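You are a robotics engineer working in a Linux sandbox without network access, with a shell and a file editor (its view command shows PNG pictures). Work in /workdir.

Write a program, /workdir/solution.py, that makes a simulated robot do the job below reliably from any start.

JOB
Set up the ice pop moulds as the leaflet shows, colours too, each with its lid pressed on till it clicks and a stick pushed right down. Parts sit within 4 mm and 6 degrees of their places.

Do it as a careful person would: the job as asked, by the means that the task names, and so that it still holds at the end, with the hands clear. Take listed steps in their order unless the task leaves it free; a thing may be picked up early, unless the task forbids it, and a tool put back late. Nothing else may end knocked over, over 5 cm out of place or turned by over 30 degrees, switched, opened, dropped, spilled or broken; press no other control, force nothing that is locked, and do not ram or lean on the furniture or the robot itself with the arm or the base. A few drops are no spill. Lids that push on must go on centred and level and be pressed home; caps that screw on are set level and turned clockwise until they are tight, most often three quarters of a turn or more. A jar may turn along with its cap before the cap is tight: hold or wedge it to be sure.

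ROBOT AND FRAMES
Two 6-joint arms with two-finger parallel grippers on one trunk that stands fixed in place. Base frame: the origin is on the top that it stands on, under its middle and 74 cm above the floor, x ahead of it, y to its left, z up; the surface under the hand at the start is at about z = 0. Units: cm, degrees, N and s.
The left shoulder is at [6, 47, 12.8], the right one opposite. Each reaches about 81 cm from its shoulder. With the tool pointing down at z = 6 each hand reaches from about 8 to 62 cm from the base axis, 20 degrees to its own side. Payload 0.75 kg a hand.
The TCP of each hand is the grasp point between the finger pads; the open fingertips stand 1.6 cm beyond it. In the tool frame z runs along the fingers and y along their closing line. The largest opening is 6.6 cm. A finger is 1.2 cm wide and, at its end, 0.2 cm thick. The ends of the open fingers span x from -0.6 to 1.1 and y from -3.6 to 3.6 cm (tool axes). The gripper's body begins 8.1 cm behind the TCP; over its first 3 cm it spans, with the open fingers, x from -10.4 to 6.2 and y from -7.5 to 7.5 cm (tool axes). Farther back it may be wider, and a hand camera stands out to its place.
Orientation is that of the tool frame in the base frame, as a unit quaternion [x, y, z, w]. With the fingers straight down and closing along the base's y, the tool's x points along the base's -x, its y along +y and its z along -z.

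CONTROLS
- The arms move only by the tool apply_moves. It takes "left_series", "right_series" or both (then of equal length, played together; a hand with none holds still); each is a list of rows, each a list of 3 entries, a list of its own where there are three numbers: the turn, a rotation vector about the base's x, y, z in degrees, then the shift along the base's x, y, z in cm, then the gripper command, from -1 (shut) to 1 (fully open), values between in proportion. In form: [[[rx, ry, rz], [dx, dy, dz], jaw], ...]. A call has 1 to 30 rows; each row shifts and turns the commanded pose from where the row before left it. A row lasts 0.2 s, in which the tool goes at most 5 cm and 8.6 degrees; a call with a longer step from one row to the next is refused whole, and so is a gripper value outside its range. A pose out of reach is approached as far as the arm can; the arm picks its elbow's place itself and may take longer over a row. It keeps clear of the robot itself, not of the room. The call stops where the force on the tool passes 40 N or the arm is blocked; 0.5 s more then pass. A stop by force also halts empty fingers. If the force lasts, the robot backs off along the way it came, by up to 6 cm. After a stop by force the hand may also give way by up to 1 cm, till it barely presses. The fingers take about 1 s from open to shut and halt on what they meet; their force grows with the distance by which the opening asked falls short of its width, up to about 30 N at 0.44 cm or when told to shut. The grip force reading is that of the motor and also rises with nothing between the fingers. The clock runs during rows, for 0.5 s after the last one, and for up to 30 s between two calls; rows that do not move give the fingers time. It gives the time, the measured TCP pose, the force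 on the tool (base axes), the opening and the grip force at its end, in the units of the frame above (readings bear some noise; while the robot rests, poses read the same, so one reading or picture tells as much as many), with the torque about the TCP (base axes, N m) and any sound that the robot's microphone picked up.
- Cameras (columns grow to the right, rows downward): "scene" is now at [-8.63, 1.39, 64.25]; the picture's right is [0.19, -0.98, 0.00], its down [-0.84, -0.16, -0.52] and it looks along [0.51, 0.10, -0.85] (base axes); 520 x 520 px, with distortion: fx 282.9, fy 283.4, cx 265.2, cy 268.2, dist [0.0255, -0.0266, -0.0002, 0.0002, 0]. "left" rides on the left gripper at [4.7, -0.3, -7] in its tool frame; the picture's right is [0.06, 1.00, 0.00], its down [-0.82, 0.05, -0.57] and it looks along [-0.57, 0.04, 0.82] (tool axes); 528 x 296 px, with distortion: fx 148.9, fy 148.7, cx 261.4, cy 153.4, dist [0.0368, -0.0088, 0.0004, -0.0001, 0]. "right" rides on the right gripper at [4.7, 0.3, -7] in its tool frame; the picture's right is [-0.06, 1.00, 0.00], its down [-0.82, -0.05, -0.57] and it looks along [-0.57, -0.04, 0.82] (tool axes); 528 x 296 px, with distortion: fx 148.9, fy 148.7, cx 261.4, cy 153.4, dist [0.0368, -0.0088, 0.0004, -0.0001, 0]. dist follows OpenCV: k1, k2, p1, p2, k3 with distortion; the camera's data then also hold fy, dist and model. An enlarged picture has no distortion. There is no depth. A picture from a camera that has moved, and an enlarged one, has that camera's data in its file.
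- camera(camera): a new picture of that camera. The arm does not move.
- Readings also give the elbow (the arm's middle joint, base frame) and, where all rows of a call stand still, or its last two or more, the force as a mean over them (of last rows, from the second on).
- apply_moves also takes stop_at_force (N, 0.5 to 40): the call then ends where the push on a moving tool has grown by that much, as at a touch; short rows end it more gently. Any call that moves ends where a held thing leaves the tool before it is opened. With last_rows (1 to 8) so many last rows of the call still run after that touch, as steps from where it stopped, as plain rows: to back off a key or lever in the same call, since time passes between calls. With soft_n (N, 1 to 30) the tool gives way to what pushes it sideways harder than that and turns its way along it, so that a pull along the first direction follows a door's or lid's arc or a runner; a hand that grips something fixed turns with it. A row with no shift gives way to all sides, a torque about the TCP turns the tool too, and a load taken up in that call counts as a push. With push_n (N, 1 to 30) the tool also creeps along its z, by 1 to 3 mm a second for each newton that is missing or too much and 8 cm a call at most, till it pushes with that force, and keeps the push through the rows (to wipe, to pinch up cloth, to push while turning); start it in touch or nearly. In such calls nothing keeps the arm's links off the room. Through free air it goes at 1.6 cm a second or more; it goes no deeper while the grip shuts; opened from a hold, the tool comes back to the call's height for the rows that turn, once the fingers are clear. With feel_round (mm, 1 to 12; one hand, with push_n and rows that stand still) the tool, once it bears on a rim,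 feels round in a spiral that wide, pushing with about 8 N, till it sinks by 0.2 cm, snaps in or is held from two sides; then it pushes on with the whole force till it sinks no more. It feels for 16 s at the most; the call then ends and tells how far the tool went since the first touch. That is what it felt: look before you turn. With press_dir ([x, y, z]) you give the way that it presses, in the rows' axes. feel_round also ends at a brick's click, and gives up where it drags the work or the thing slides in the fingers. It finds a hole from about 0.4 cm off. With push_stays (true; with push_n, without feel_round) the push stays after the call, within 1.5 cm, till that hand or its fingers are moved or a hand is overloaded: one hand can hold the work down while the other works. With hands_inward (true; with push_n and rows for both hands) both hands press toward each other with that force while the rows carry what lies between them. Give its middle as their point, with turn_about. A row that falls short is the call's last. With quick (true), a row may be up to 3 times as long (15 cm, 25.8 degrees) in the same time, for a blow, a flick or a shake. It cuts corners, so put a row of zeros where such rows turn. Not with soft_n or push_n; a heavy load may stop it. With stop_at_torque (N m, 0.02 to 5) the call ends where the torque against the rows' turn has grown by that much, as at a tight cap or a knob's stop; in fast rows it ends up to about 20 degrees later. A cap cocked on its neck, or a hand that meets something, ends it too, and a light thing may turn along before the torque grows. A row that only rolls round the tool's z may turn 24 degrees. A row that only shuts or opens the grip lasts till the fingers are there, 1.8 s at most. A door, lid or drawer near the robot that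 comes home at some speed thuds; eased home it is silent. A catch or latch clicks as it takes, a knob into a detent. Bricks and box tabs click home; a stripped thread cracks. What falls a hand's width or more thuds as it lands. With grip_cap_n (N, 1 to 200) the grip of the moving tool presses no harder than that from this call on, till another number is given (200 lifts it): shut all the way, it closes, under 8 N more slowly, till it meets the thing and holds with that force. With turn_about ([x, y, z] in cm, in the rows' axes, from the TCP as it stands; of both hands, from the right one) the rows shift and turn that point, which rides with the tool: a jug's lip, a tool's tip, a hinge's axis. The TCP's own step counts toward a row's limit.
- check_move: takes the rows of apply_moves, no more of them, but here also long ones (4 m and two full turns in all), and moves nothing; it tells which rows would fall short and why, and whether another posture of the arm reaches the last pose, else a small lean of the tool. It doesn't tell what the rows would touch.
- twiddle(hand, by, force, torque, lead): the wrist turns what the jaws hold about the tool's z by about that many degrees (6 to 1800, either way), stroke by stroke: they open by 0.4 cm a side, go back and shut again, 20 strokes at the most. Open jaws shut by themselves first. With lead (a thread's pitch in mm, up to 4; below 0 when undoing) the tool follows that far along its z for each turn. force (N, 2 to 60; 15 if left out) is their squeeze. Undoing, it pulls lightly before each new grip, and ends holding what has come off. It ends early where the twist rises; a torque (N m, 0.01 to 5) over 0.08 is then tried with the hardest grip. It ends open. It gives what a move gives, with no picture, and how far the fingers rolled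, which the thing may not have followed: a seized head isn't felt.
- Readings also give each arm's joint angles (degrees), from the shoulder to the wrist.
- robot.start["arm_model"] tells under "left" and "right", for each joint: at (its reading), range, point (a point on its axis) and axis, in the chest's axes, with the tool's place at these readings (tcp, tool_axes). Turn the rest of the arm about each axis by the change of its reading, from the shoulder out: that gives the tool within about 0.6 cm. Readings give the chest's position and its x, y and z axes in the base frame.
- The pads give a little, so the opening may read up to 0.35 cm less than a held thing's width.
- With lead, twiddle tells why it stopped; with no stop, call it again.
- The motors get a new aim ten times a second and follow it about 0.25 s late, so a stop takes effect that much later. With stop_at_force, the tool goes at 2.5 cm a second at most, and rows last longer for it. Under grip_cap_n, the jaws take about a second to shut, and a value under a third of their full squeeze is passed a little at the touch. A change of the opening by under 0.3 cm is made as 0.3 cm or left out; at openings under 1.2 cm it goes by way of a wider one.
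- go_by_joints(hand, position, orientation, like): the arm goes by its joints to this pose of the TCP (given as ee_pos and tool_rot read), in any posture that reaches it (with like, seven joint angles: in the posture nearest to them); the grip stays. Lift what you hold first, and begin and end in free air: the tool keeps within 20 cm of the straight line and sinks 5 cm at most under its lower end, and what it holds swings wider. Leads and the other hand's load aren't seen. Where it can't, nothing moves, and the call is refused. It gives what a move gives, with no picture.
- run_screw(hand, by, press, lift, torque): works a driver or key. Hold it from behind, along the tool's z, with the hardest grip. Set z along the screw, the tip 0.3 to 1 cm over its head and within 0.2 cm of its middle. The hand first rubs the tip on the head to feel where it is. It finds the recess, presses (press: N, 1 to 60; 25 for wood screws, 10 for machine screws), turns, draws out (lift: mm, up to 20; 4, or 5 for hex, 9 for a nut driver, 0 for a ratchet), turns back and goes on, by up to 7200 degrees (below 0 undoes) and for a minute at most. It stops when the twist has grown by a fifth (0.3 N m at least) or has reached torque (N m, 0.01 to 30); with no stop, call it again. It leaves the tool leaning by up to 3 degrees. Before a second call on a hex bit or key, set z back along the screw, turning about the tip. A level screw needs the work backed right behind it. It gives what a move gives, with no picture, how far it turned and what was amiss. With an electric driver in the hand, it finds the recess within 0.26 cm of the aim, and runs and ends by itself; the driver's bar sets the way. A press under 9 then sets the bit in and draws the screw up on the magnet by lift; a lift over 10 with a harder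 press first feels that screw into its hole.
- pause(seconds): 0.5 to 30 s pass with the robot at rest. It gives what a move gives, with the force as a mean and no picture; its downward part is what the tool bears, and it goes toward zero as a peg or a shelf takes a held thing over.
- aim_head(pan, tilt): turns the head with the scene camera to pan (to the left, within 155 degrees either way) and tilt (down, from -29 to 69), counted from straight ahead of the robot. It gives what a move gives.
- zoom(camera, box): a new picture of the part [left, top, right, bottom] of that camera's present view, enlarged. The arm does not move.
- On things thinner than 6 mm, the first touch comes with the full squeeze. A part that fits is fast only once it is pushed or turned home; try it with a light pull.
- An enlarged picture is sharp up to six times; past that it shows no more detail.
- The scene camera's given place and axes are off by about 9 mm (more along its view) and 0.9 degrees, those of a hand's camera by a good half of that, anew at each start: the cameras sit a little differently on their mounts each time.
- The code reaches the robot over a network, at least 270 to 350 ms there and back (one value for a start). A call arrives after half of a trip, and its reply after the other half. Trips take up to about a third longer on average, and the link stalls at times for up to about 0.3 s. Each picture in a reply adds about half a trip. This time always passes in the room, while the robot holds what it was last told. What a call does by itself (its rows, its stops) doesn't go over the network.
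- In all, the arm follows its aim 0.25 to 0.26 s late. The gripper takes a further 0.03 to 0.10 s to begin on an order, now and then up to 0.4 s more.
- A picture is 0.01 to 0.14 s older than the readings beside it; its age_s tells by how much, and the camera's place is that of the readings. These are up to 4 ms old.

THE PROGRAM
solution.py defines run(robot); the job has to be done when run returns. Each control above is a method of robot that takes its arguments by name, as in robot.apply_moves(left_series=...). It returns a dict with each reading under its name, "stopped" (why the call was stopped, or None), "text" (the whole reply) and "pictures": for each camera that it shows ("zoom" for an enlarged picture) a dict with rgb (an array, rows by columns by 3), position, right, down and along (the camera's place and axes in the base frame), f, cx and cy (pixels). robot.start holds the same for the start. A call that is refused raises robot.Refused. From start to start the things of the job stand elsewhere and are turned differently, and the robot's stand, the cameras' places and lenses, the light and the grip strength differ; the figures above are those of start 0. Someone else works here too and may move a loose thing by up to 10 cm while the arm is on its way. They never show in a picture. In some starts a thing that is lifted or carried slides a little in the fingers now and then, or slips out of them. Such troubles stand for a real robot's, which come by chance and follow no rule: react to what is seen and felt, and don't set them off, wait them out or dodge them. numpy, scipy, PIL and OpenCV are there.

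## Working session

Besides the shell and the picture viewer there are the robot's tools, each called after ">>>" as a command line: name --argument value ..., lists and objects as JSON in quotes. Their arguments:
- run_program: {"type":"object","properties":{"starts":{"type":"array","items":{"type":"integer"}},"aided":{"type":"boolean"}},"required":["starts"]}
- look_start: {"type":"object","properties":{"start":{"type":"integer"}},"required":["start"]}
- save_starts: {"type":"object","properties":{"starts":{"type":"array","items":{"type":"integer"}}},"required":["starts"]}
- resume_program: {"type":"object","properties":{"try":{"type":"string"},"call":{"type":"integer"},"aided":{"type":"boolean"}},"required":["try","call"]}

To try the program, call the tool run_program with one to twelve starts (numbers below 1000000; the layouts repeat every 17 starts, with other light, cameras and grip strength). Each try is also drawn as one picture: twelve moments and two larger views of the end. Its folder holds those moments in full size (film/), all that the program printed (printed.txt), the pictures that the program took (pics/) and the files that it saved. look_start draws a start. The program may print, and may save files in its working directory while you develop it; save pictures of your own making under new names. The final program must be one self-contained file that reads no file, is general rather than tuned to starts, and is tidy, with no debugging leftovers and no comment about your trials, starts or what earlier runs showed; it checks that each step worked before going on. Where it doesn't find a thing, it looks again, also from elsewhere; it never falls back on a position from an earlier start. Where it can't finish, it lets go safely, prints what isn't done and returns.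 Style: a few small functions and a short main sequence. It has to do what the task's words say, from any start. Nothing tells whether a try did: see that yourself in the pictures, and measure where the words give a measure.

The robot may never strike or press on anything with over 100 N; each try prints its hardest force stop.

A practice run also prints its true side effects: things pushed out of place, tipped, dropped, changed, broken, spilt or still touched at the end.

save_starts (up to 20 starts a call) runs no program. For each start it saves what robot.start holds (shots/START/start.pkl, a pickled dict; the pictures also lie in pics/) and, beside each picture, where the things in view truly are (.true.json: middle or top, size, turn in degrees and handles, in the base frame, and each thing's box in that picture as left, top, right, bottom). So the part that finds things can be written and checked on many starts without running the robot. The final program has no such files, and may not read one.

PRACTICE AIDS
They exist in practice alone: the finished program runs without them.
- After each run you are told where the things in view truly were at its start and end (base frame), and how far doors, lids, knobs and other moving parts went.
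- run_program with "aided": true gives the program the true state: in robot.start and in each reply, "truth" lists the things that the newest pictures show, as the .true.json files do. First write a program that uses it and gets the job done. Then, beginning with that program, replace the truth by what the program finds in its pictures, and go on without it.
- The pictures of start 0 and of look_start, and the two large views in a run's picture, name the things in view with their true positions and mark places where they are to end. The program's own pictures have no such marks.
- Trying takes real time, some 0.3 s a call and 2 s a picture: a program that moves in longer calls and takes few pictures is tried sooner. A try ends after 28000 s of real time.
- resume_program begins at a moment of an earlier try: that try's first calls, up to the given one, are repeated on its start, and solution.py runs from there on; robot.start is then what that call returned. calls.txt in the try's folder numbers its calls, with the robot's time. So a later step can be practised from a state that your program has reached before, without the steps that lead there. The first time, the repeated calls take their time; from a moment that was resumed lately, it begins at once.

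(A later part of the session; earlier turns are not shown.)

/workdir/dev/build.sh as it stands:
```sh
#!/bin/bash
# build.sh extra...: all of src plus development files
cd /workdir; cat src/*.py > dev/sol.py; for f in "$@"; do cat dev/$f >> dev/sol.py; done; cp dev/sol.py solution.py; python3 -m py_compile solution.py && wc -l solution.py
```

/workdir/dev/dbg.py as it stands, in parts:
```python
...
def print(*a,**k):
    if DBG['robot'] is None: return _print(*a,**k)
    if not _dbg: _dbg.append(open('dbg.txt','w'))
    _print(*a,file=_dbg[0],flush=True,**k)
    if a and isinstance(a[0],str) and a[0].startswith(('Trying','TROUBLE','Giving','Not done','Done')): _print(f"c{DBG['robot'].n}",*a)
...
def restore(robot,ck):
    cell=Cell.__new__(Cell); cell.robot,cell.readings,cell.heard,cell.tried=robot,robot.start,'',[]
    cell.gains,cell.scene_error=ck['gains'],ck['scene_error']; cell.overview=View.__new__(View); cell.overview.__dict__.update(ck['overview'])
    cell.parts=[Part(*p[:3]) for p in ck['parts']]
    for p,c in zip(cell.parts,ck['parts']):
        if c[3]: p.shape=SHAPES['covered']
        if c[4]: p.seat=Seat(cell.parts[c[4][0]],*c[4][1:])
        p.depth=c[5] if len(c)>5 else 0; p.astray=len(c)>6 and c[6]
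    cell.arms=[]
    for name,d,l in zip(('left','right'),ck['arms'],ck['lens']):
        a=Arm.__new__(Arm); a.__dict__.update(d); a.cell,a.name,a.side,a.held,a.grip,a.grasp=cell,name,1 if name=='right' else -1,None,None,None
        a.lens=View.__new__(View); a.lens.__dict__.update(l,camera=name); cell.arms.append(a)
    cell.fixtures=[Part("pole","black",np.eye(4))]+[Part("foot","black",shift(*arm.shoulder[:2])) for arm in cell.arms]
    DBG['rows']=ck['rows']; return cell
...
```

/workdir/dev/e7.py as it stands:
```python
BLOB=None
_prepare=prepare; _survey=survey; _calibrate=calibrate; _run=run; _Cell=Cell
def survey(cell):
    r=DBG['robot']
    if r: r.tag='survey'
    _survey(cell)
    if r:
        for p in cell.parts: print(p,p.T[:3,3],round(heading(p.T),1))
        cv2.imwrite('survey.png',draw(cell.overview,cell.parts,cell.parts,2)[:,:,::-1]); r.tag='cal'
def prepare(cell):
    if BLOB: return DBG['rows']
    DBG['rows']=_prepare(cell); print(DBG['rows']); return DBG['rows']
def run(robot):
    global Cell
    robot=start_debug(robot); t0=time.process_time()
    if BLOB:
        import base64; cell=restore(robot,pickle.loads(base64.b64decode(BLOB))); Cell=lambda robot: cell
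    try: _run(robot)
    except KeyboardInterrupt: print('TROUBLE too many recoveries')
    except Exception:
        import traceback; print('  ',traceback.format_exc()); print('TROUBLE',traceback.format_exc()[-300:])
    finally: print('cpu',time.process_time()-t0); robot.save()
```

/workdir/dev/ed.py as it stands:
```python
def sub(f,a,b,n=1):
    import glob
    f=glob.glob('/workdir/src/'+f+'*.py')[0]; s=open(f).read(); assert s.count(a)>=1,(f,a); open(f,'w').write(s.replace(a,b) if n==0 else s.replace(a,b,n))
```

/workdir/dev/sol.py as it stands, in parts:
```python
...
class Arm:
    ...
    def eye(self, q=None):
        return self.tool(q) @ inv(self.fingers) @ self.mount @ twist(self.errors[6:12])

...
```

View /workdir/dev/a.png

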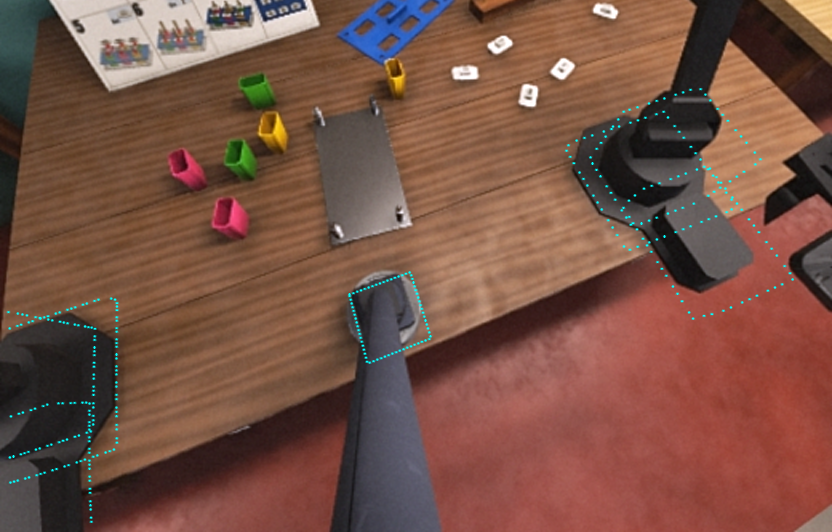

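>>> run_program --starts '[501,502,505,509,510,511,512,513,514,515,516]'

```text
start 501: the program ran to its end; ended at 1096 s after 589 calls; force stops 0; side effects: none; picture: runs/036_start501/film.png
truly, at the start (base frame, cm): ice pop mould stand middle [19.9, 4.3, 3.1], turned -127.0 degrees; mould holder middle [48.0, 7.8, 1.2], turned -109.0 degrees; pink ice pop mould middle [10.7, 32.0, 3.6], turned -63.0 degrees; yellow ice pop mould middle [18.4, 25.4, 3.6], turned 7.0 degrees; green ice pop mould middle [26.7, 27.1, 3.6], turned -10.0 degrees; green ice pop mould middle [27.9, 40.5, 3.6], turned -143.0 degrees; pink ice pop mould middle [21.8, 46.2, 3.6], turned 100.0 degrees; yellow ice pop mould middle [49.5, 26.6, 3.6], turned -109.0 degrees; ice pop stick middle [50.5, -11.9, 6.3], turned -71.0 degrees; ice pop stick middle [51.8, -15.1, 6.3], turned -71.0 degrees; ice pop stick middle [52.9, -18.3, 6.3], turned -71.0 degrees; ice pop stick middle [53.8, -21.6, 6.3], turned -71.0 degrees; ice pop stick middle [55.1, -24.7, 6.3], turned -71.0 degrees; ice pop stick middle [56.2, -27.9, 6.3], turned -71.0 degrees; mould lid middle [29.5, -18.5, 1.1], turned -91.0 degrees; mould lid middle [20.3, -26.5, 1.1], turned -111.0 degrees
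truly, at the end (base frame, cm): ice pop mould stand middle [19.9, 4.3, 3.1], turned -127.0 degrees; mould holder middle [19.9, 4.3, 6.2], turned -127.0 degrees; pink ice pop mould middle [26.7, 7.7, 4.4], turned -127.0 degrees; yellow ice pop mould middle [13.1, 0.8, 4.4], turned 53.0 degrees; green ice pop mould middle [18.4, -3.3, 4.4], turned -126.0 degrees; green ice pop mould middle [21.3, 11.9, 4.4], turned -127.0 degrees; pink ice pop mould middle [17.1, 6.5, 4.4], turned -127.0 degrees; yellow ice pop mould middle [22.6, 2.2, 4.4], turned -126.0 degrees; ice pop stick middle [18.5, -3.3, 6.9], turned -126.0 degrees; ice pop stick middle [13.0, 0.8, 6.9], turned -127.0 degrees; ice pop stick middle [26.7, 7.6, 6.9], turned -127.0 degrees; ice pop stick middle [17.2, 6.5, 6.9], turned -127.0 degrees; ice pop stick middle [22.6, 2.2, 6.9], turned 54.0 degrees; mould lid middle [26.7, 7.7, 8.5], turned -127.0 degrees; mould lid middle [13.1, 0.8, 8.5], turned -127.0 degrees; mould lid middle [18.4, -3.3, 8.5], turned -126.0 degrees
c589 Done: six moulds stand in the holder with lids and sticks.

start 502: the program ran to its end; ended at 1165 s after 623 calls; force stops 0; side effects: none; picture: runs/036_start502/film.png
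truly, at the start (base frame, cm): ice pop mould stand middle [22.7, 9.8, 3.1], turned -151.0 degrees; mould holder middle [56.9, 9.4, 1.2], turned -19.0 degrees; pink ice pop mould middle [26.1, 60.4, 3.6], turned 91.0 degrees; yellow ice pop mould middle [15.4, 27.8, 3.6], turned -100.0 degrees; green ice pop mould middle [23.7, 31.0, 3.6], turned -74.0 degrees; green ice pop mould middle [34.9, 28.0, 3.6], turned 129.0 degrees; pink ice pop mould middle [27.0, 42.7, 3.6], turned -62.0 degrees; yellow ice pop mould middle [42.9, 36.4, 3.6], turned -78.0 degrees; ice pop stick middle [55.4, -5.9, 6.3], turned -82.0 degrees; ice pop stick middle [56.1, -9.2, 6.3], turned -82.0 degrees; ice pop stick middle [56.6, -12.6, 6.3], turned -82.0 degrees; ice pop stick middle [56.9, -16.0, 6.3], turned -82.0 degrees; ice pop stick middle [57.6, -19.3, 6.3], turned -82.0 degrees; ice pop stick middle [58.1, -22.7, 6.3], turned -82.0 degrees; mould lid middle [14.2, -8.7, 1.1], turned -72.0 degrees; mould lid middle [28.9, -20.9, 1.1], turned -103.0 degrees
truly, at the end (base frame, cm): ice pop mould stand middle [22.7, 9.8, 3.1], turned -151.0 degrees; mould holder middle [22.7, 9.8, 6.2], turned -151.0 degrees; pink ice pop mould middle [30.3, 10.3, 4.4], turned 29.0 degrees; yellow ice pop mould middle [15.1, 9.4, 4.4], turned -152.0 degrees; green ice pop mould middle [26.9, 16.2, 4.4], turned -151.0 degrees; green ice pop mould middle [18.4, 3.5, 4.4], turned 27.0 degrees; pink ice pop mould middle [21.0, 12.9, 4.4], turned 29.0 degrees; yellow ice pop mould middle [24.4, 6.9, 4.4], turned 28.0 degrees; ice pop stick middle [18.4, 3.5, 6.9], turned 30.0 degrees; ice pop stick middle [24.3, 6.8, 6.9], turned 29.0 degrees; ice pop stick middle [15.1, 9.4, 6.9], turned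 28.0 degrees; ice pop stick middle [21.1, 12.9, 6.9], turned -151.0 degrees; mould lid middle [26.9, 16.2, 8.5], turned -151.0 degrees; mould lid middle [24.4, 6.9, 8.5], turned -152.0 degrees; mould lid middle [18.4, 3.5, 8.5], turned -153.0 degrees; mould lid middle [30.3, 10.3, 8.5], turned 29.0 degrees
c623 Done: six moulds stand in the holder with lids and sticks.

start 505: the program ran to its end; ended at 1094 s after 557 calls; force stops 0; side effects: none; picture: runs/036_start505/film.png
truly, at the start (base frame, cm): ice pop mould stand middle [18.5, 0.2, 3.1], turned -67.0 degrees; mould holder middle [41.7, 1.6, 1.2], turned -105.0 degrees; pink ice pop mould middle [30.1, 30.0, 3.6], turned 126.0 degrees; yellow ice pop mould middle [21.6, 23.7, 3.6], turned 150.0 degrees; green ice pop mould middle [36.1, 40.4, 3.6], turned 41.0 degrees; green ice pop mould middle [42.2, 30.3, 3.6], turned -48.0 degrees; pink ice pop mould middle [52.1, 32.9, 3.6], turned -31.0 degrees; yellow ice pop mould middle [34.7, 22.1, 3.6], turned 79.0 degrees; ice pop stick middle [50.6, -16.5, 6.3], turned -95.0 degrees; ice pop stick middle [50.6, -19.9, 6.3], turned -95.0 degrees; ice pop stick middle [50.3, -23.3, 6.3], turned -95.0 degrees; ice pop stick middle [49.7, -26.6, 6.3], turned -95.0 degrees; ice pop stick middle [49.7, -30.1, 6.3], turned -95.0 degrees; ice pop stick middle [49.3, -33.4, 6.3], turned -95.0 degrees; mould lid middle [21.6, -24.3, 1.1], turned -83.0 degrees; mould lid middle [28.5, -27.7, 1.1], turned -108.0 degrees
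truly, at the end (base frame, cm): ice pop mould stand middle [18.5, 0.1, 3.1], turned -67.0 degrees; mould holder middle [18.4, 0.0, 6.2], turned -67.0 degrees; pink ice pop mould middle [18.9, 7.6, 4.4], turned -68.0 degrees; yellow ice pop mould middle [21.5, 1.2, 4.4], turned -67.0 degrees; green ice pop mould middle [12.7, 5.0, 4.4], turned -67.0 degrees; green ice pop mould middle [24.2, -5.1, 4.4], turned 113.0 degrees; pink ice pop mould middle [15.3, -1.4, 4.4], turned 113.0 degrees; yellow ice pop mould middle [17.9, -7.7, 4.4], turned -67.0 degrees; ice pop stick middle [17.9, -7.6, 6.9], turned 113.0 degrees; ice pop stick middle [24.2, -5.2, 6.9], turned 113.0 degrees; ice pop stick middle [15.3, -1.5, 6.9], turned 113.0 degrees; ice pop stick middle [21.4, 1.2, 6.9], turned -66.0 degrees; ice pop stick middle [12.6, 4.9, 6.9], turned -66.0 degrees; ice pop stick middle [18.9, 7.5, 6.9], turned -68.0 degrees; mould lid middle [24.2, -5.1, 8.5], turned 113.0 degrees; mould lid middle [15.3, -1.4, 8.5], turned 113.0 degrees
c557 Done: six moulds stand in the holder with lids and sticks.

start 509: the program ran to its end; ended at 1397 s after 794 calls; force stops 0; side effects: none; picture: runs/036_start509/film.png
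truly, at the start (base frame, cm): ice pop mould stand middle [23.3, -2.7, 3.1], turned -6.0 degrees; mould holder middle [55.5, -20.7, 1.2], turned -60.0 degrees; pink ice pop mould middle [20.3, 17.7, 3.6], turned 163.0 degrees; yellow ice pop mould middle [33.2, 9.0, 3.6], turned -20.0 degrees; green ice pop mould middle [29.9, 14.9, 3.6], turned 163.0 degrees; green ice pop mould middle [43.1, 10.0, 3.6], turned 88.0 degrees; pink ice pop mould middle [31.2, 23.2, 3.6], turned 8.0 degrees; yellow ice pop mould middle [36.8, -14.2, 3.6], turned -3.0 degrees; ice pop stick middle [49.9, -38.6, 6.3], turned -81.0 degrees; ice pop stick middle [50.7, -41.9, 6.3], turned -81.0 degrees; ice pop stick middle [51.2, -45.3, 6.3], turned -81.0 degrees; ice pop stick middle [51.5, -48.7, 6.3], turned -81.0 degrees; ice pop stick middle [52.3, -52.0, 6.3], turned -81.0 degrees; ice pop stick middle [52.9, -55.3, 6.3], turned -81.0 degrees; mould lid middle [35.7, -28.0, 1.1], turned -108.0 degrees; mould lid middle [29.8, -46.3, 1.1], turned -62.0 degrees
truly, at the end (base frame, cm): ice pop mould stand middle [23.3, -2.7, 3.1], turned -6.0 degrees; mould holder middle [23.2, -2.8, 6.2], turned -6.0 degrees; pink ice pop mould middle [16.7, 1.2, 4.4], turned 174.0 degrees; yellow ice pop mould middle [23.6, 0.5, 4.4], turned 174.0 degrees; green ice pop mould middle [16.2, -5.6, 4.4], turned 174.0 degrees; green ice pop mould middle [30.3, 0.0, 4.4], turned 173.0 degrees; pink ice pop mould middle [22.8, -6.3, 4.4], turned 174.0 degrees; yellow ice pop mould middle [29.5, -6.9, 4.4], turned 174.0 degrees; ice pop stick middle [16.2, -5.7, 6.9], turned -6.0 degrees; ice pop stick middle [22.8, -6.4, 6.9], turned -5.0 degrees; ice pop stick middle [29.5, -7.0, 6.9], turned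 -6.0 degrees; ice pop stick middle [16.7, 1.1, 6.9], turned -6.0 degrees; ice pop stick middle [23.6, 0.5, 6.9], turned 174.0 degrees; ice pop stick middle [30.2, -0.1, 6.9], turned 173.0 degrees; mould lid middle [23.6, 0.5, 8.5], turned 174.0 degrees; mould lid middle [29.5, -6.9, 8.5], turned -6.0 degrees
c258 Trying again: the pink mould does not go into its place.
c794 Done: six moulds stand in the holder with lids and sticks.

start 510: the program ran to its end; ended at 1084 s after 607 calls; force stops 0; side effects: none; picture: runs/036_start510/film.png
truly, at the start (base frame, cm): ice pop mould stand middle [25.3, 9.3, 3.1], turned -88.0 degrees; mould holder middle [44.2, 13.5, 1.2], turned -98.0 degrees; pink ice pop mould middle [26.5, 52.3, 3.6], turned -77.0 degrees; yellow ice pop mould middle [10.5, 16.2, 3.6], turned 154.0 degrees; green ice pop mould middle [13.6, 24.5, 3.6], turned 94.0 degrees; green ice pop mould middle [20.3, 39.3, 3.6], turned -44.0 degrees; pink ice pop mould middle [46.8, 34.3, 3.6], turned 71.0 degrees; yellow ice pop mould middle [24.6, 26.2, 3.6], turned 37.0 degrees; ice pop stick middle [39.1, -15.6, 6.3], turned -67.0 degrees; ice pop stick middle [40.7, -18.6, 6.3], turned -67.0 degrees; ice pop stick middle [42.0, -21.7, 6.3], turned -67.0 degrees; ice pop stick middle [43.1, -24.9, 6.3], turned -67.0 degrees; ice pop stick middle [44.7, -28.0, 6.3], turned -67.0 degrees; ice pop stick middle [46.0, -31.1, 6.3], turned -67.0 degrees; mould lid middle [17.6, -9.1, 1.1], turned 109.0 degrees; mould lid middle [12.7, -17.8, 1.1], turned -112.0 degrees
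truly, at the end (base frame, cm): ice pop mould stand middle [25.3, 9.3, 3.1], turned -87.0 degrees; mould holder middle [25.3, 9.3, 6.2], turned 93.0 degrees; pink ice pop mould middle [21.9, 9.2, 4.4], turned -87.0 degrees; yellow ice pop mould middle [28.7, 9.6, 4.4], turned 93.0 degrees; green ice pop mould middle [29.1, 2.7, 4.4], turned -87.0 degrees; green ice pop mould middle [21.6, 16.0, 4.4], turned 93.0 degrees; pink ice pop mould middle [28.3, 16.3, 4.4], turned -87.0 degrees; yellow ice pop mould middle [22.3, 2.5, 4.4], turned -87.0 degrees; ice pop stick middle [22.3, 2.5, 6.9], turned -87.0 degrees; ice pop stick middle [29.1, 2.7, 6.9], turned -86.0 degrees; ice pop stick middle [22.0, 9.2, 6.9], turned -86.0 degrees; ice pop stick middle [28.7, 9.5, 6.9], turned -86.0 degrees; ice pop stick middle [21.6, 15.9, 6.9], turned -87.0 degrees; ice pop stick middle [28.3, 16.4, 6.9], turned 93.0 degrees; mould lid middle [28.3, 16.3, 8.5], turned -87.0 degrees; mould lid middle [21.9, 9.2, 8.5], turned -87.0 degrees
c607 Done: six moulds stand in the holder with lids and sticks.

start 511: the program ran to its end; ended at 1125 s after 610 calls; force stops 0; side effects: none; picture: runs/036_start511/film.png
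truly, at the start (base frame, cm): ice pop mould stand middle [28.8, 9.2, 3.1], turned 78.0 degrees; mould holder middle [49.9, 0.1, 1.2], turned -89.0 degrees; pink ice pop mould middle [23.1, 36.5, 3.6], turned -106.0 degrees; yellow ice pop mould middle [22.6, 26.2, 3.6], turned -103.0 degrees; green ice pop mould middle [30.2, 36.5, 3.6], turned 157.0 degrees; green ice pop mould middle [43.3, 40.7, 3.6], turned -17.0 degrees; pink ice pop mould middle [22.2, 50.0, 3.6], turned 172.0 degrees; yellow ice pop mould middle [40.6, 30.0, 3.6], turned -1.0 degrees; ice pop stick middle [49.6, -17.5, 6.3], turned -84.0 degrees; ice pop stick middle [50.2, -20.9, 6.3], turned -84.0 degrees; ice pop stick middle [50.6, -24.3, 6.3], turned -84.0 degrees; ice pop stick middle [50.7, -27.7, 6.3], turned -84.0 degrees; ice pop stick middle [51.3, -31.0, 6.3], turned -84.0 degrees; ice pop stick middle [51.6, -34.4, 6.3], turned -84.0 degrees; mould lid middle [26.4, -9.2, 1.1], turned -85.0 degrees; mould lid middle [18.0, -18.4, 1.1], turned -118.0 degrees
truly, at the end (base frame, cm): ice pop mould stand middle [28.6, 9.4, 3.1], turned 78.0 degrees; mould holder middle [28.6, 9.5, 6.2], turned -102.0 degrees; pink ice pop mould middle [33.4, 15.5, 4.4], turned -102.0 degrees; yellow ice pop mould middle [24.0, 3.4, 4.4], turned -102.0 degrees; green ice pop mould middle [30.6, 2.1, 4.4], turned 78.0 degrees; green ice pop mould middle [26.8, 16.8, 4.4], turned -102.0 degrees; pink ice pop mould middle [25.3, 10.1, 4.4], turned 78.0 degrees; yellow ice pop mould middle [32.0, 8.7, 4.4], turned -102.0 degrees; ice pop stick middle [24.0, 3.4, 6.9], turned -102.0 degrees; ice pop stick middle [30.6, 2.0, 6.9], turned -102.0 degrees; ice pop stick middle [25.3, 10.1, 6.9],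 turned -101.0 degrees; ice pop stick middle [32.0, 8.7, 6.9], turned -101.0 degrees; ice pop stick middle [26.8, 16.8, 6.9], turned -100.0 degrees; ice pop stick middle [33.4, 15.6, 6.9], turned -102.0 degrees; mould lid middle [33.4, 15.5, 8.5], turned -102.0 degrees; mould lid middle [30.6, 2.1, 8.5], turned -102.0 degrees
c610 Done: six moulds stand in the holder with lids and sticks.

start 512: the program ran to its end; ended at 1064 s after 579 calls; force stops 0; side effects: none; picture: runs/036_start512/film.png
truly, at the start (base frame, cm): ice pop mould stand middle [16.1, 11.8, 3.1], turned 89.0 degrees; mould holder middle [53.9, -2.5, 1.2], turned -180.0 degrees; pink ice pop mould middle [23.9, 29.4, 3.6], turned 79.0 degrees; yellow ice pop mould middle [28.2, 15.8, 3.6], turned -91.0 degrees; green ice pop mould middle [42.9, 28.0, 3.6], turned 32.0 degrees; green ice pop mould middle [29.8, 33.1, 3.6], turned -20.0 degrees; pink ice pop mould middle [31.2, 43.4, 3.6], turned -57.0 degrees; yellow ice pop mould middle [39.3, 11.9, 3.6], turned -115.0 degrees; ice pop stick middle [45.3, -18.1, 6.3], turned -59.0 degrees; ice pop stick middle [47.2, -20.9, 6.3], turned -59.0 degrees; ice pop stick middle [48.9, -23.9, 6.3], turned -59.0 degrees; ice pop stick middle [50.5, -26.9, 6.3], turned -59.0 degrees; ice pop stick middle [52.4, -29.7, 6.3], turned -59.0 degrees; ice pop stick middle [54.1, -32.7, 6.3], turned -59.0 degrees; mould lid middle [21.5, -6.3, 1.1], turned 115.0 degrees; mould lid middle [26.4, -22.8, 1.1], turned 70.0 degrees
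truly, at the end (base frame, cm): ice pop mould stand middle [16.1, 11.4, 3.1], turned 89.0 degrees; mould holder middle [16.1, 11.4, 6.2], turned -91.0 degrees; pink ice pop mould middle [12.8, 11.5, 4.4], turned 89.0 degrees; yellow ice pop mould middle [12.5, 4.6, 4.4], turned 89.0 degrees; green ice pop mould middle [19.3, 4.4, 4.4], turned -91.0 degrees; green ice pop mould middle [12.8, 18.4, 4.4], turned -91.0 degrees; pink ice pop mould middle [19.6, 18.3, 4.4], turned -91.0 degrees; yellow ice pop mould middle [19.5, 11.4, 4.4], turned 89.0 degrees; ice pop stick middle [12.5, 4.5, 6.9], turned -91.0 degrees; ice pop stick middle [12.8, 18.4, 6.9], turned 89.0 degrees; ice pop stick middle [19.3, 4.4, 6.9], turned -90.0 degrees; ice pop stick middle [12.9, 11.4, 6.9], turned -91.0 degrees; ice pop stick middle [19.6, 18.2, 6.9], turned -91.0 degrees; ice pop stick middle [19.5, 11.3, 6.9], turned -90.0 degrees; mould lid middle [12.8, 18.4, 8.5], turned 88.0 degrees; mould lid middle [19.3, 4.4, 8.5], turned 90.0 degrees
c579 Done: six moulds stand in the holder with lids and sticks.

start 513: the program ran to its end; ended at 1093 s after 606 calls; force stops 0; side effects: none; picture: runs/036_start513/film.png
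truly, at the start (base frame, cm): ice pop mould stand middle [21.3, 5.0, 3.1], turned -90.0 degrees; mould holder middle [40.7, 3.8, 1.2], turned -104.0 degrees; pink ice pop mould middle [19.5, 37.7, 3.6], turned -80.0 degrees; yellow ice pop mould middle [6.3, 23.2, 3.6], turned 95.0 degrees; green ice pop mould middle [22.4, 28.9, 3.6], turned -99.0 degrees; green ice pop mould middle [27.7, 35.9, 3.6], turned 55.0 degrees; pink ice pop mould middle [29.5, 47.0, 3.6], turned -9.0 degrees; yellow ice pop mould middle [32.4, 22.7, 3.6], turned 117.0 degrees; ice pop stick middle [37.3, -16.5, 6.3], turned -100.0 degrees; ice pop stick middle [36.9, -19.9, 6.3], turned -100.0 degrees; ice pop stick middle [36.3, -23.2, 6.3], turned -100.0 degrees; ice pop stick middle [35.4, -26.5, 6.3], turned -100.0 degrees; ice pop stick middle [35.1, -29.9, 6.3], turned -100.0 degrees; ice pop stick middle [34.5, -33.3, 6.3], turned -100.0 degrees; mould lid middle [9.3, -10.7, 1.1], turned -121.0 degrees; mould lid middle [10.9, -21.1, 1.1], turned -100.0 degrees
truly, at the end (base frame, cm): ice pop mould stand middle [21.3, 4.8, 3.1], turned -90.0 degrees; mould holder middle [21.2, 4.9, 6.2], turned -90.0 degrees; pink ice pop mould middle [17.7, 4.8, 4.4], turned 90.0 degrees; yellow ice pop mould middle [17.9, -2.0, 4.4], turned 91.0 degrees; green ice pop mould middle [24.7, -1.9, 4.4], turned 90.0 degrees; green ice pop mould middle [17.9, 11.6, 4.4], turned 90.0 degrees; pink ice pop mould middle [24.5, 11.6, 4.4], turned -90.0 degrees; yellow ice pop mould middle [24.6, 4.7, 4.4], turned -90.0 degrees; ice pop stick middle [17.8, -2.1, 6.9], turned -89.0 degrees; ice pop stick middle [24.7, -2.0, 6.9], turned 90.0 degrees; ice pop stick middle [17.6, 4.7, 6.9], turned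 -91.0 degrees; ice pop stick middle [24.6, 4.7, 6.9], turned -90.0 degrees; ice pop stick middle [17.8, 11.6, 6.9], turned -89.0 degrees; ice pop stick middle [24.5, 11.6, 6.9], turned -90.0 degrees; mould lid middle [24.5, 11.6, 8.5], turned -90.0 degrees; mould lid middle [17.7, 4.8, 8.5], turned -91.0 degrees
c606 Done: six moulds stand in the holder with lids and sticks.

start 514: the program ran to its end; ended at 1190 s after 635 calls; force stops 0; side effects: none; picture: runs/036_start514/film.png
truly, at the start (base frame, cm): ice pop mould stand middle [22.7, 5.3, 3.1], turned 174.0 degrees; mould holder middle [50.1, 6.3, 1.2], turned 63.0 degrees; pink ice pop mould middle [20.6, 47.5, 3.6], turned 133.0 degrees; yellow ice pop mould middle [24.0, 17.9, 3.6], turned 26.0 degrees; green ice pop mould middle [13.0, 25.9, 3.6], turned 128.0 degrees; green ice pop mould middle [27.7, 40.6, 3.6], turned 77.0 degrees; pink ice pop mould middle [27.1, 49.8, 3.6], turned -178.0 degrees; yellow ice pop mould middle [37.4, 26.6, 3.6], turned 53.0 degrees; ice pop stick middle [52.3, -18.3, 6.3], turned -103.0 degrees; ice pop stick middle [51.8, -21.6, 6.3], turned -103.0 degrees; ice pop stick middle [51.1, -25.0, 6.3], turned -103.0 degrees; ice pop stick middle [50.1, -28.2, 6.3], turned -103.0 degrees; ice pop stick middle [49.6, -31.6, 6.3], turned -103.0 degrees; ice pop stick middle [48.9, -34.9, 6.3], turned -103.0 degrees; mould lid middle [17.9, -13.8, 1.1], turned -35.0 degrees; mould lid middle [21.2, -24.2, 1.1], turned -87.0 degrees
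truly, at the end (base frame, cm): ice pop mould stand middle [22.5, 5.0, 3.1], turned 175.0 degrees; mould holder middle [22.4, 5.0, 6.2], turned -5.0 degrees; pink ice pop mould middle [22.0, 1.7, 4.4], turned -5.0 degrees; yellow ice pop mould middle [22.7, 8.4, 4.4], turned -5.0 degrees; green ice pop mould middle [29.5, 7.8, 4.4], turned -5.0 degrees; green ice pop mould middle [15.2, 2.2, 4.4], turned -5.0 degrees; pink ice pop mould middle [16.0, 9.1, 4.4], turned 175.0 degrees; yellow ice pop mould middle [28.9, 1.1, 4.4], turned -4.0 degrees; ice pop stick middle [16.0, 9.1, 6.9], turned -6.0 degrees; ice pop stick middle [15.1, 2.2, 6.9], turned 175.0 degrees; ice pop stick middle [22.0, 1.7, 6.9], turned 175.0 degrees; ice pop stick middle [22.7, 8.4, 6.9], turned -5.0 degrees; mould lid middle [29.5, 7.8, 8.5], turned 175.0 degrees; mould lid middle [15.2, 2.2, 8.5], turned 175.0 degrees; mould lid middle [28.9, 1.1, 8.5], turned 176.0 degrees; mould lid middle [22.7, 8.4, 8.5], turned -5.0 degrees
c62 Trying again: the fingers did not get hold of the blue holder.
c635 Done: six moulds stand in the holder with lids and sticks.

start 515: the program ran to its end; ended at 1116 s after 597 calls; force stops 0; side effects: none; picture: runs/036_start515/film.png
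truly, at the start (base frame, cm): ice pop mould stand middle [31.2, 5.9, 3.1], turned -91.0 degrees; mould holder middle [46.9, 4.1, 1.2], turned -92.0 degrees; pink ice pop mould middle [9.1, 32.6, 3.6], turned 139.0 degrees; yellow ice pop mould middle [16.2, 18.8, 3.6], turned 17.0 degrees; green ice pop mould middle [30.2, 29.4, 3.6], turned -87.0 degrees; green ice pop mould middle [44.8, 35.9, 3.6], turned -83.0 degrees; pink ice pop mould middle [43.1, 48.0, 3.6], turned -99.0 degrees; yellow ice pop mould middle [39.0, 26.1, 3.6], turned 50.0 degrees; ice pop stick middle [40.3, -23.0, 6.3], turned -83.0 degrees; ice pop stick middle [41.0, -26.3, 6.3], turned -83.0 degrees; ice pop stick middle [41.4, -29.7, 6.3], turned -83.0 degrees; ice pop stick middle [41.6, -33.1, 6.3], turned -83.0 degrees; ice pop stick middle [42.2, -36.5, 6.3], turned -83.0 degrees; ice pop stick middle [42.6, -39.8, 6.3], turned -83.0 degrees; mould lid middle [12.7, -1.6, 1.1], turned 71.0 degrees; mould lid middle [17.3, -22.2, 1.1], turned -111.0 degrees
truly, at the end (base frame, cm): ice pop mould stand middle [31.1, 6.0, 3.1], turned -90.0 degrees; mould holder middle [31.1, 6.0, 6.2], turned -90.0 degrees; pink ice pop mould middle [27.8, 6.1, 4.4], turned -90.0 degrees; yellow ice pop mould middle [34.5, 6.0, 4.4], turned 90.0 degrees; green ice pop mould middle [34.4, -0.8, 4.4], turned 90.0 degrees; green ice pop mould middle [27.8, 12.8, 4.4], turned -90.0 degrees; pink ice pop mould middle [34.5, 12.9, 4.4], turned -90.0 degrees; yellow ice pop mould middle [27.6, -0.9, 4.4], turned 90.0 degrees; ice pop stick middle [27.5, -0.9, 6.9], turned -91.0 degrees; ice pop stick middle [34.4, -0.9, 6.9], turned -90.0 degrees; ice pop stick middle [27.8, 6.1, 6.9], turned -90.0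 degrees; ice pop stick middle [34.5, 6.0, 6.9], turned -90.0 degrees; ice pop stick middle [27.8, 12.8, 6.9], turned -90.0 degrees; ice pop stick middle [34.5, 13.0, 6.9], turned -91.0 degrees; mould lid middle [34.5, 12.9, 8.5], turned 90.0 degrees; mould lid middle [34.4, -0.8, 8.5], turned 90.0 degrees
c597 Done: six moulds stand in the holder with lids and sticks.

start 516: the program ran to its end; ended at 1394 s after 714 calls; force stops 0; side effects: none; picture: runs/036_start516/film.png
truly, at the start (base frame, cm): ice pop mould stand middle [29.9, 18.8, 3.1], turned -131.0 degrees; mould holder middle [57.4, 9.2, 1.2], turned -10.0 degrees; pink ice pop mould middle [18.1, 65.8, 3.6], turned 25.0 degrees; yellow ice pop mould middle [23.8, 42.0, 3.6], turned 97.0 degrees; green ice pop mould middle [30.6, 43.8, 3.6], turned 126.0 degrees; green ice pop mould middle [37.7, 44.3, 3.6], turned -162.0 degrees; pink ice pop mould middle [31.9, 50.4, 3.6], turned -83.0 degrees; yellow ice pop mould middle [39.6, 37.6, 3.6], turned -10.0 degrees; ice pop stick middle [51.8, -4.5, 6.3], turned -96.0 degrees; ice pop stick middle [51.7, -7.9, 6.3], turned -96.0 degrees; ice pop stick middle [51.3, -11.2, 6.3], turned -96.0 degrees; ice pop stick middle [50.7, -14.6, 6.3], turned -96.0 degrees; ice pop stick middle [50.6, -18.0, 6.3], turned -96.0 degrees; ice pop stick middle [50.2, -21.4, 6.3], turned -96.0 degrees; mould lid middle [14.7, -5.5, 1.1], turned -108.0 degrees; mould lid middle [20.8, -9.5, 1.1], turned -116.0 degrees
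truly, at the end (base frame, cm): ice pop mould stand middle [29.8, 18.8, 3.1], turned -131.0 degrees; mould holder middle [29.8, 18.9, 6.2], turned 49.0 degrees; pink ice pop mould middle [27.2, 21.2, 4.4], turned 49.0 degrees; yellow ice pop mould middle [22.8, 16.1, 4.4], turned 49.0 degrees; green ice pop mould middle [31.5, 26.3, 4.4], turned 49.0 degrees; green ice pop mould middle [27.9, 11.4, 4.4], turned -130.0 degrees; pink ice pop mould middle [36.8, 21.8, 4.4], turned -131.0 degrees; yellow ice pop mould middle [32.3, 16.8, 4.4], turned 49.0 degrees; ice pop stick middle [28.0, 11.4, 6.9], turned -129.0 degrees; ice pop stick middle [22.7, 16.1, 6.9], turned -131.0 degrees; ice pop stick middle [32.3, 16.8, 6.9], turned -130.0 degrees; ice pop stick middle [27.2, 21.2, 6.9], turned 49.0 degrees; ice pop stick middle [36.9, 21.8, 6.9], turned -131.0 degrees; mould lid middle [31.5, 26.3, 8.5], turned -131.0 degrees; mould lid middle [27.2, 21.2, 8.5], turned 49.0 degrees; mould lid middle [22.8, 16.1, 8.5], turned -131.0 degrees
c714 Done: six moulds stand in the holder with lids and sticks.
```

View /workdir/runs/036_start512/film.png

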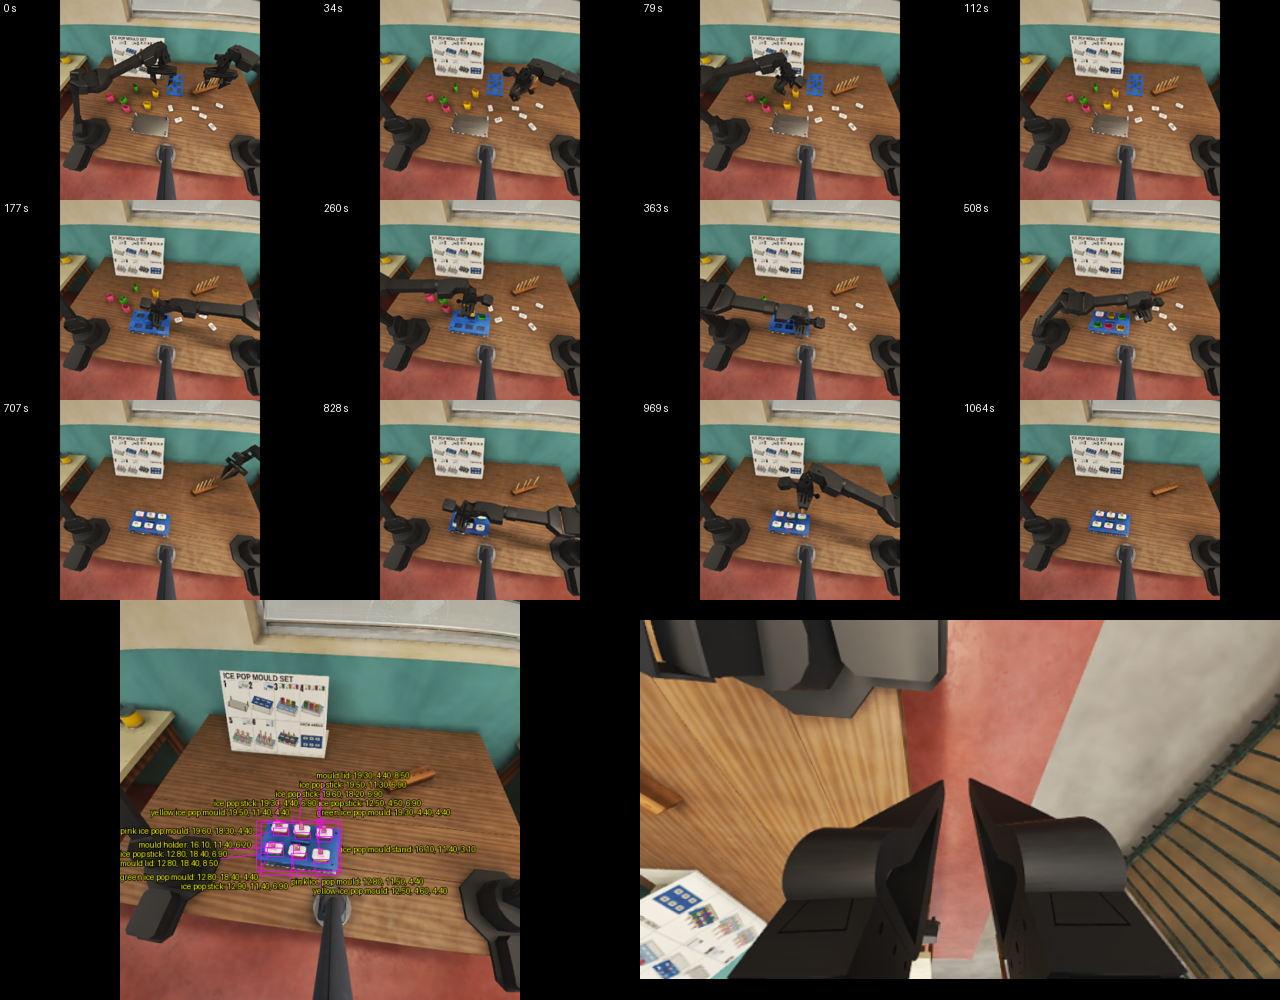

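```bash
cd /workdir/runs; n=$(grep -n "Trying" 036_start509/dbg.txt | cut -d: -f1); sed -n "$((n-82)),$((n+45))p" 036_start509/dbg.txt | grep -v "still there\|!! c" | cut -c1-130
```

```text
   home [ 0.33  0.32  0.07 -0.44 -0.5   0.71]
   fit#7 c128 holderx1 ok 0.99 n 170 tries 1 [ 0.26  0.36  0.13  0.17 -0.15  0.19]
   inspect True [ 0.26  0.36  0.13  0.17 -0.15  0.19]
CARRY green mould c 128 t 247.3
plan green mould left 0.0 2.6 0.0 blue holder
   fit#8 c133 mouldx1 ok 0.99 n 160 tries 1 [ 0.02  0.11 -0.1   0.15 -0.1   0.12]
   fit#9 c135 mouldx1 ok 0.99 n 226 tries 1 [-0.02 -0.02 -0.04  0.02 -0.03  0.  ]
   width 2.43 [ 0.9 -0.8 -0.3] [ 0.03  0.01  0.13  0.07 -0.    0.42]
   fit#10 c143 mouldx1 ok 0.97 n 214 tries 1 [ 0.05  0.   -0.05 -0.87  0.15 -0.32]
   fit#11 c145 standx2 ok 0.88 n 141 tries 1 [ 0.02 -0.24  0.03  0.04 -0.   -0.07]
   fit#12 c147 standx2 ok 0.90 n 162 tries 1 [-0.01 -0.   -0.02  0.02 -0.   -0.01]
   over [ 0.01 -0.04  4.71 -0.39 -0.18  0.05]
   down 3.0999999999999996 True [-0.   -0.12  2.82 -0.39 -0.18  0.13] [ 2.6 -5.4  1. ]
   down 2.3 True [-0.1   0.09  2.53  0.05  0.07  0.01] [ 1.9 -4.4  0.1]
   down 0.3 True [-0.01 -0.    0.33  0.4   0.2  -0.03] [ 0.4 -1.4  1.2]
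   home [-0.02  0.04 -0.14  0.5   0.43 -0.05]
   fit#13 c157 standx2 ok 0.91 n 209 tries 1 [-0.05 -0.09  0.01  0.04 -0.04  0.22]
   fit#14 c157 mouldx1 ok 1.00 n 141 tries 1 [-0.06 -0.07 -0.1   0.27 -0.05 -0.03]
   inspect True [-0.06 -0.07 -0.1   0.27 -0.05 -0.03]
CARRY yellow mould c 157 t 312.0
plan yellow mould left 1.07 4.5 1.0 blue holder
   fit#15 c159 mouldx1 ok 0.99 n 203 tries 1 [ 0.   -0.02 -0.07 -0.05  0.03 -0.01]
   fit#16 c161 mouldx1 ok 0.96 n 233 tries 1 [-0.   -0.03 -0.01 -0.07 -0.08  0.13]
   width 4.35 [-0.4  0.7  2.8] [ 0.12 -0.08  0.03  0.    0.15 -0.11]
   fit#17 c169 mouldx1 ok 0.91 n 237 tries 1 [-0.15  0.02  0.02 -0.28 -0.12 -0.4 ]
   fit#18 c171 standx3 ok 0.96 n 265 tries 1 [-0.03  0.02  0.02  0.03 -0.12  0.02]
   fit#19 c173 standx3 ok 0.93 n 228 tries 1 [-0.01  0.02 -0.07  0.07  0.1   0.06]
   over [-0.09  0.07  5.06  0.28  0.08 -0.02]
   down 3.0999999999999996 True [-0.02 -0.11  3.13 -0.2  -0.1  -0.06] [ 0.6 -0.1  1.6]
   down 2.3 True [-0.04 -0.09  2.22 -0.12 -0.01 -0.07] [ 0.4 -1.3  0.8]
   down 0.3 True [-0.06  0.    0.4  -0.12 -0.01 -0.1 ] [-0.1  0.   1.4]
   home [-0.05  0.04 -0.08 -0.13 -0.    0.05]
   fit#20 c183 standx3 ok 0.98 n 192 tries 1 [ 0.03 -0.01  0.06  0.05  0.01  0.01]
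   fit#21 c183 mouldx1 ok 0.97 n 116 tries 1 [ 0.08  0.1  -0.1  -0.15  0.14  0.03]
   inspect True [ 0.08  0.1  -0.1  -0.15  0.14  0.03]
CARRY pink mould c 183 t 362.5
plan pink mould left 0.0 2.6 0.0 blue holder
   fit#22 c185 mouldx1 ok 1.00 n 148 tries 1 [ 0.04 -0.03 -0.06 -0.05 -0.23  0.25]
   fit#23 c187 mouldx1 ok 1.00 n 219 tries 1 [ 0.04  0.04  0.02  0.01 -0.12 -0.  ]
   width 2.45 [ 0.2 -0.3  0. ] [-0.09 -0.02  0.02 -0.01 -0.07 -0.09]
   fit#24 c195 mouldx1 ok 0.85 n 199 tries 1 [ 0.04  0.02  0.11 -1.87 -1.98  0.17]
   fit#25 c197 standx4 ok 0.88 n 176 tries 1 [ 0.01 -0.    0.03  0.06 -0.01 -0.1 ]
   fit#26 c199 standx4 ok 0.86 n 166 tries 1 [-0.01  0.01 -0.02  0.05 -0.02 -0.  ]
   over [ 0.09  0.03  4.89  0.19 -0.14 -0.08]
   down 3.0999999999999996 False [ 0.01 -0.25  4.45 -0.51 -0.06  0.03] [-0.1  2.2 -0.9]
   fit#27 c206 mouldx1 ok 0.87 n 212 tries 1 [ 0.02  0.02 -0.03 -1.18 -1.14  0.17]
   fit#28 c208 standx4 ok 0.88 n 176 tries 1 [ 0.02  0.02  0.02  0.04 -0.01 -0.03]
   fit#29 c210 standx4 ok 0.91 n 169 tries 1 [-0.01  0.01 -0.02  0.04 -0.01  0.03]
   over [-0.07 -0.09  5.1  -0.4  -0.01  0.11]
   down 3.0999999999999996 False [-0.11 -0.2   4.48 -0.4  -0.01  0.1 ] [0.2 0.4 0.2]
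   fit#30 c216 mouldx1 ok 0.84 n 204 tries 1 [ 0.01  0.03 -0.01 -0.88 -0.95  0.18]
   fit#31 c218 standx4 ok 0.89 n 169 tries 1 [ 0.01  0.01  0.    0.02 -0.01 -0.01]
   fit#32 c220 standx4 ok 0.91 n 161 tries 1 [ 0.01 -0.02 -0.02  0.03 -0.01  0.01]
   over [ 0.   -0.09  4.95 -0.23  0.09  0.06]
   down 3.0999999999999996 False [ 0.19 -0.17  4.53 -0.32 -0.26  0.18] [-1.3  0.3  0. ]
   fit#33 c226 mouldx1 ok 0.88 n 207 tries 1 [ 0.    0.03 -0.01 -0.91  0.06  0.1 ]
   fit#34 c228 standx4 ok 0.87 n 160 tries 1 [-0.02 -0.    0.01  0.02 -0.01 -0.01]
   fit#35 c230 standx4 ok 0.86 n 154 tries 1 [ 0.02  0.02 -0.01  0.03  0.01  0.05]
   over [-0.02  0.03  5.17  0.2   0.08 -0.03]
   down 3.0999999999999996 False [ 0.2  -0.35  4.51 -0.91 -0.32  0.23] [-0.1  4.3 -1. ]
   fit#36 c236 mouldx1 ok 0.85 n 201 tries 1 [ 0.01  0.04 -0.01 -0.62 -0.49  0.27]
   fit#37 c238 standx4 ok 0.91 n 162 tries 1 [-0.   -0.02  0.01  0.02  0.    0.  ]
   fit#38 c240 standx4 ok 0.91 n 152 tries 1 [-0.    0.03 -0.    0.02 -0.    0.  ]
   over [-0.04  0.05  5.06 -0.13  0.14  0.15]
   down 3.0999999999999996 False [-0.04  0.02  4.47 -0.01 -0.08  0.14] [-0.9  2.3 -0.2]
   fit#39 c249 mouldx1 ok 0.89 n 205 tries 1 [ 0.    0.03 -0.   -0.72  0.06  0.13]
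   fit#40 c251 standx4 ok 0.87 n 165 tries 1 [ 0.   -0.09 -0.   -0.02  0.01 -0.28]
   fit#41 c253 standx4 ok 0.91 n 166 tries 1 [-0.01  0.01 -0.03 -0.03  0.01  0.  ]
   over [ 0.12 -0.04  4.97 -0.1  -0.39  0.11]
   down 3.0999999999999996 False [-0.1  -0.15  4.56 -0.47  0.05 -0.01] [ 0.1  0.7 -0.5]
Trying again: the pink mould does not go into its place.
   fit#42 c263 mouldx1 ok 0.96 n 212 tries 1 [ 0.    0.03 -0.03  1.29  1.02  0.06]
   group blue holder [-0.13  0.01  0.04  0.01  0.05  0.11]
   stock {'leaflet': 1, 'stand': 1, 'mould': 6, 'lid': 6, 'rack': 1, 'holder': 1, 'stick': 6} missing []
CARRY pink mould c 290 t 502.9
plan pink mould left 0.0 2.6 0.0 blue holder
   fit#43 c292 mouldx1 ok 1.00 n 173 tries 1 [ 0.03 -0.02 -0.02 -0.07 -0.16 -0.02]
   fit#44 c294 mouldx1 ok 0.99 n 231 tries 1 [-0.   -0.02 -0.02 -0.04 -0.1   0.05]
   width 2.45 [-0.6  0.3  5. ] [-0.04  0.02  0.03  0.16 -0.46 -0.23]
   fit#45 c300 mouldx1 ok 0.93 n 212 tries 1 [-0.    0.01  0.04  0.06  0.    0.29]
   fit#46 c302 standx4 ok 0.91 n 121 tries 1 [-0.01 -0.04  0.02  0.02 -0.   -0.04]
   fit#47 c304 standx4 ok 0.92 n 128 tries 1 [-0.02 -0.   -0.    0.01  0.    0.01]
   over [-0.06  0.11  5.04  0.15 -0.23  0.21]
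   down 3.0999999999999996 True [ 0.03 -0.02  3.23  0.03 -0.02  0.28] [ 0.4 -0.4  1.1]
   down 2.3 True [ 0.04 -0.05  2.32  0.14 -0.01 -0.19] [-0.3 -0.1  1.2]
   down 0.3 True [ 0.02  0.03  0.22  0.03 -0.02 -0.22] [ 0.4 -1.1  0.4]
   home [ 0.08  0.02 -0.14  0.03 -0.03 -0.23]
   fit#48 c314 standx4 ok 0.96 n 202 tries 1 [ 0.01  0.   -0.   -0.03  0.04 -0.  ]
   fit#49 c314 mouldx1 ok 1.00 n 142 tries 1 [ 0.06 -0.03 -0.06 -0.05  0.1   0.13]
   inspect True [ 0.06 -0.03 -0.06 -0.05  0.1   0.13]
CARRY yellow mould c 314 t 551.7
plan yellow mould right 0.0 2.6 0.0 blue holder
   fit#50 c317 mouldx1 ok 1.00 n 166 tries 1 [ 0.02  0.04 -0.01 -0.03 -0.08 -0.18]
   fit#51 c319 mouldx1 ok 1.00 n 220 tries 1 [ 0.01  0.02 -0.02 -0.    0.01 -0.12]
   width 2.44 [-0.5  0.5  3. ] [-0.12 -0.09  0.09  0.02 -0.01 -0.03]
   fit#52 c327 mouldx1 ok 0.88 n 202 tries 1 [-0.02 -0.    0.   -0.57  0.25 -0.09]
   fit#53 c329 standx5 ok 0.97 n 240 tries 1 [-0.01  0.23  0.02 -0.09 -0.03  0.16]
   fit#54 c331 standx5 ok 0.97 n 229 tries 1 [ 0.03 -0.05  0.01 -0.07 -0.01 -0.05]
   over [ 0.01 -0.03  5.06 -0.07  0.1  -0.34]
```

```bash
cd /workdir/dev; cat > p.py <<'E'
from ed import sub
sub('d_','''        self.scene_error, self.overview, self.tried = np.eye(4), None, []
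''','''        self.scene_error, self.overview, self.tried = np.eye(4), None, []
        self.mishaps = Trouble, robot.Refused, ValueError, cv2.error  # the last two: a picture that allows no fit
''')
sub('i_','except (Trouble, cell.robot.Refused) as trouble:','except cell.mishaps as trouble:')
sub('i_','contextlib.suppress(Trouble, cell.robot.Refused)','contextlib.suppress(*cell.mishaps)')
sub('i_','except (Trouble, robot.Refused) as trouble:','except cell.mishaps as trouble:')
sub('i_','''            print(f"Trying again: {trouble}.")
''','''            print(f"Trying again: {trouble}.")
            if not isinstance(trouble, Trouble): import traceback; print("   ", traceback.format_exc())  #D
''')
E
python3 p.py; sed -i "s/cell=Cell.__new__(Cell); /cell=Cell.__new__(Cell); cell.mishaps=(Trouble,getattr(robot,'Refused',Trouble),ValueError,cv2.error); /" dbg.py; ./build.sh dbg.py e7.py; cp -r ../src ../bak/src_037; df -h /workdir | tail -1; du -sh ../runs
```

```text
1960 solution.py
/dev/vda        252G   19G   63G  23% /
17G	../runs
```

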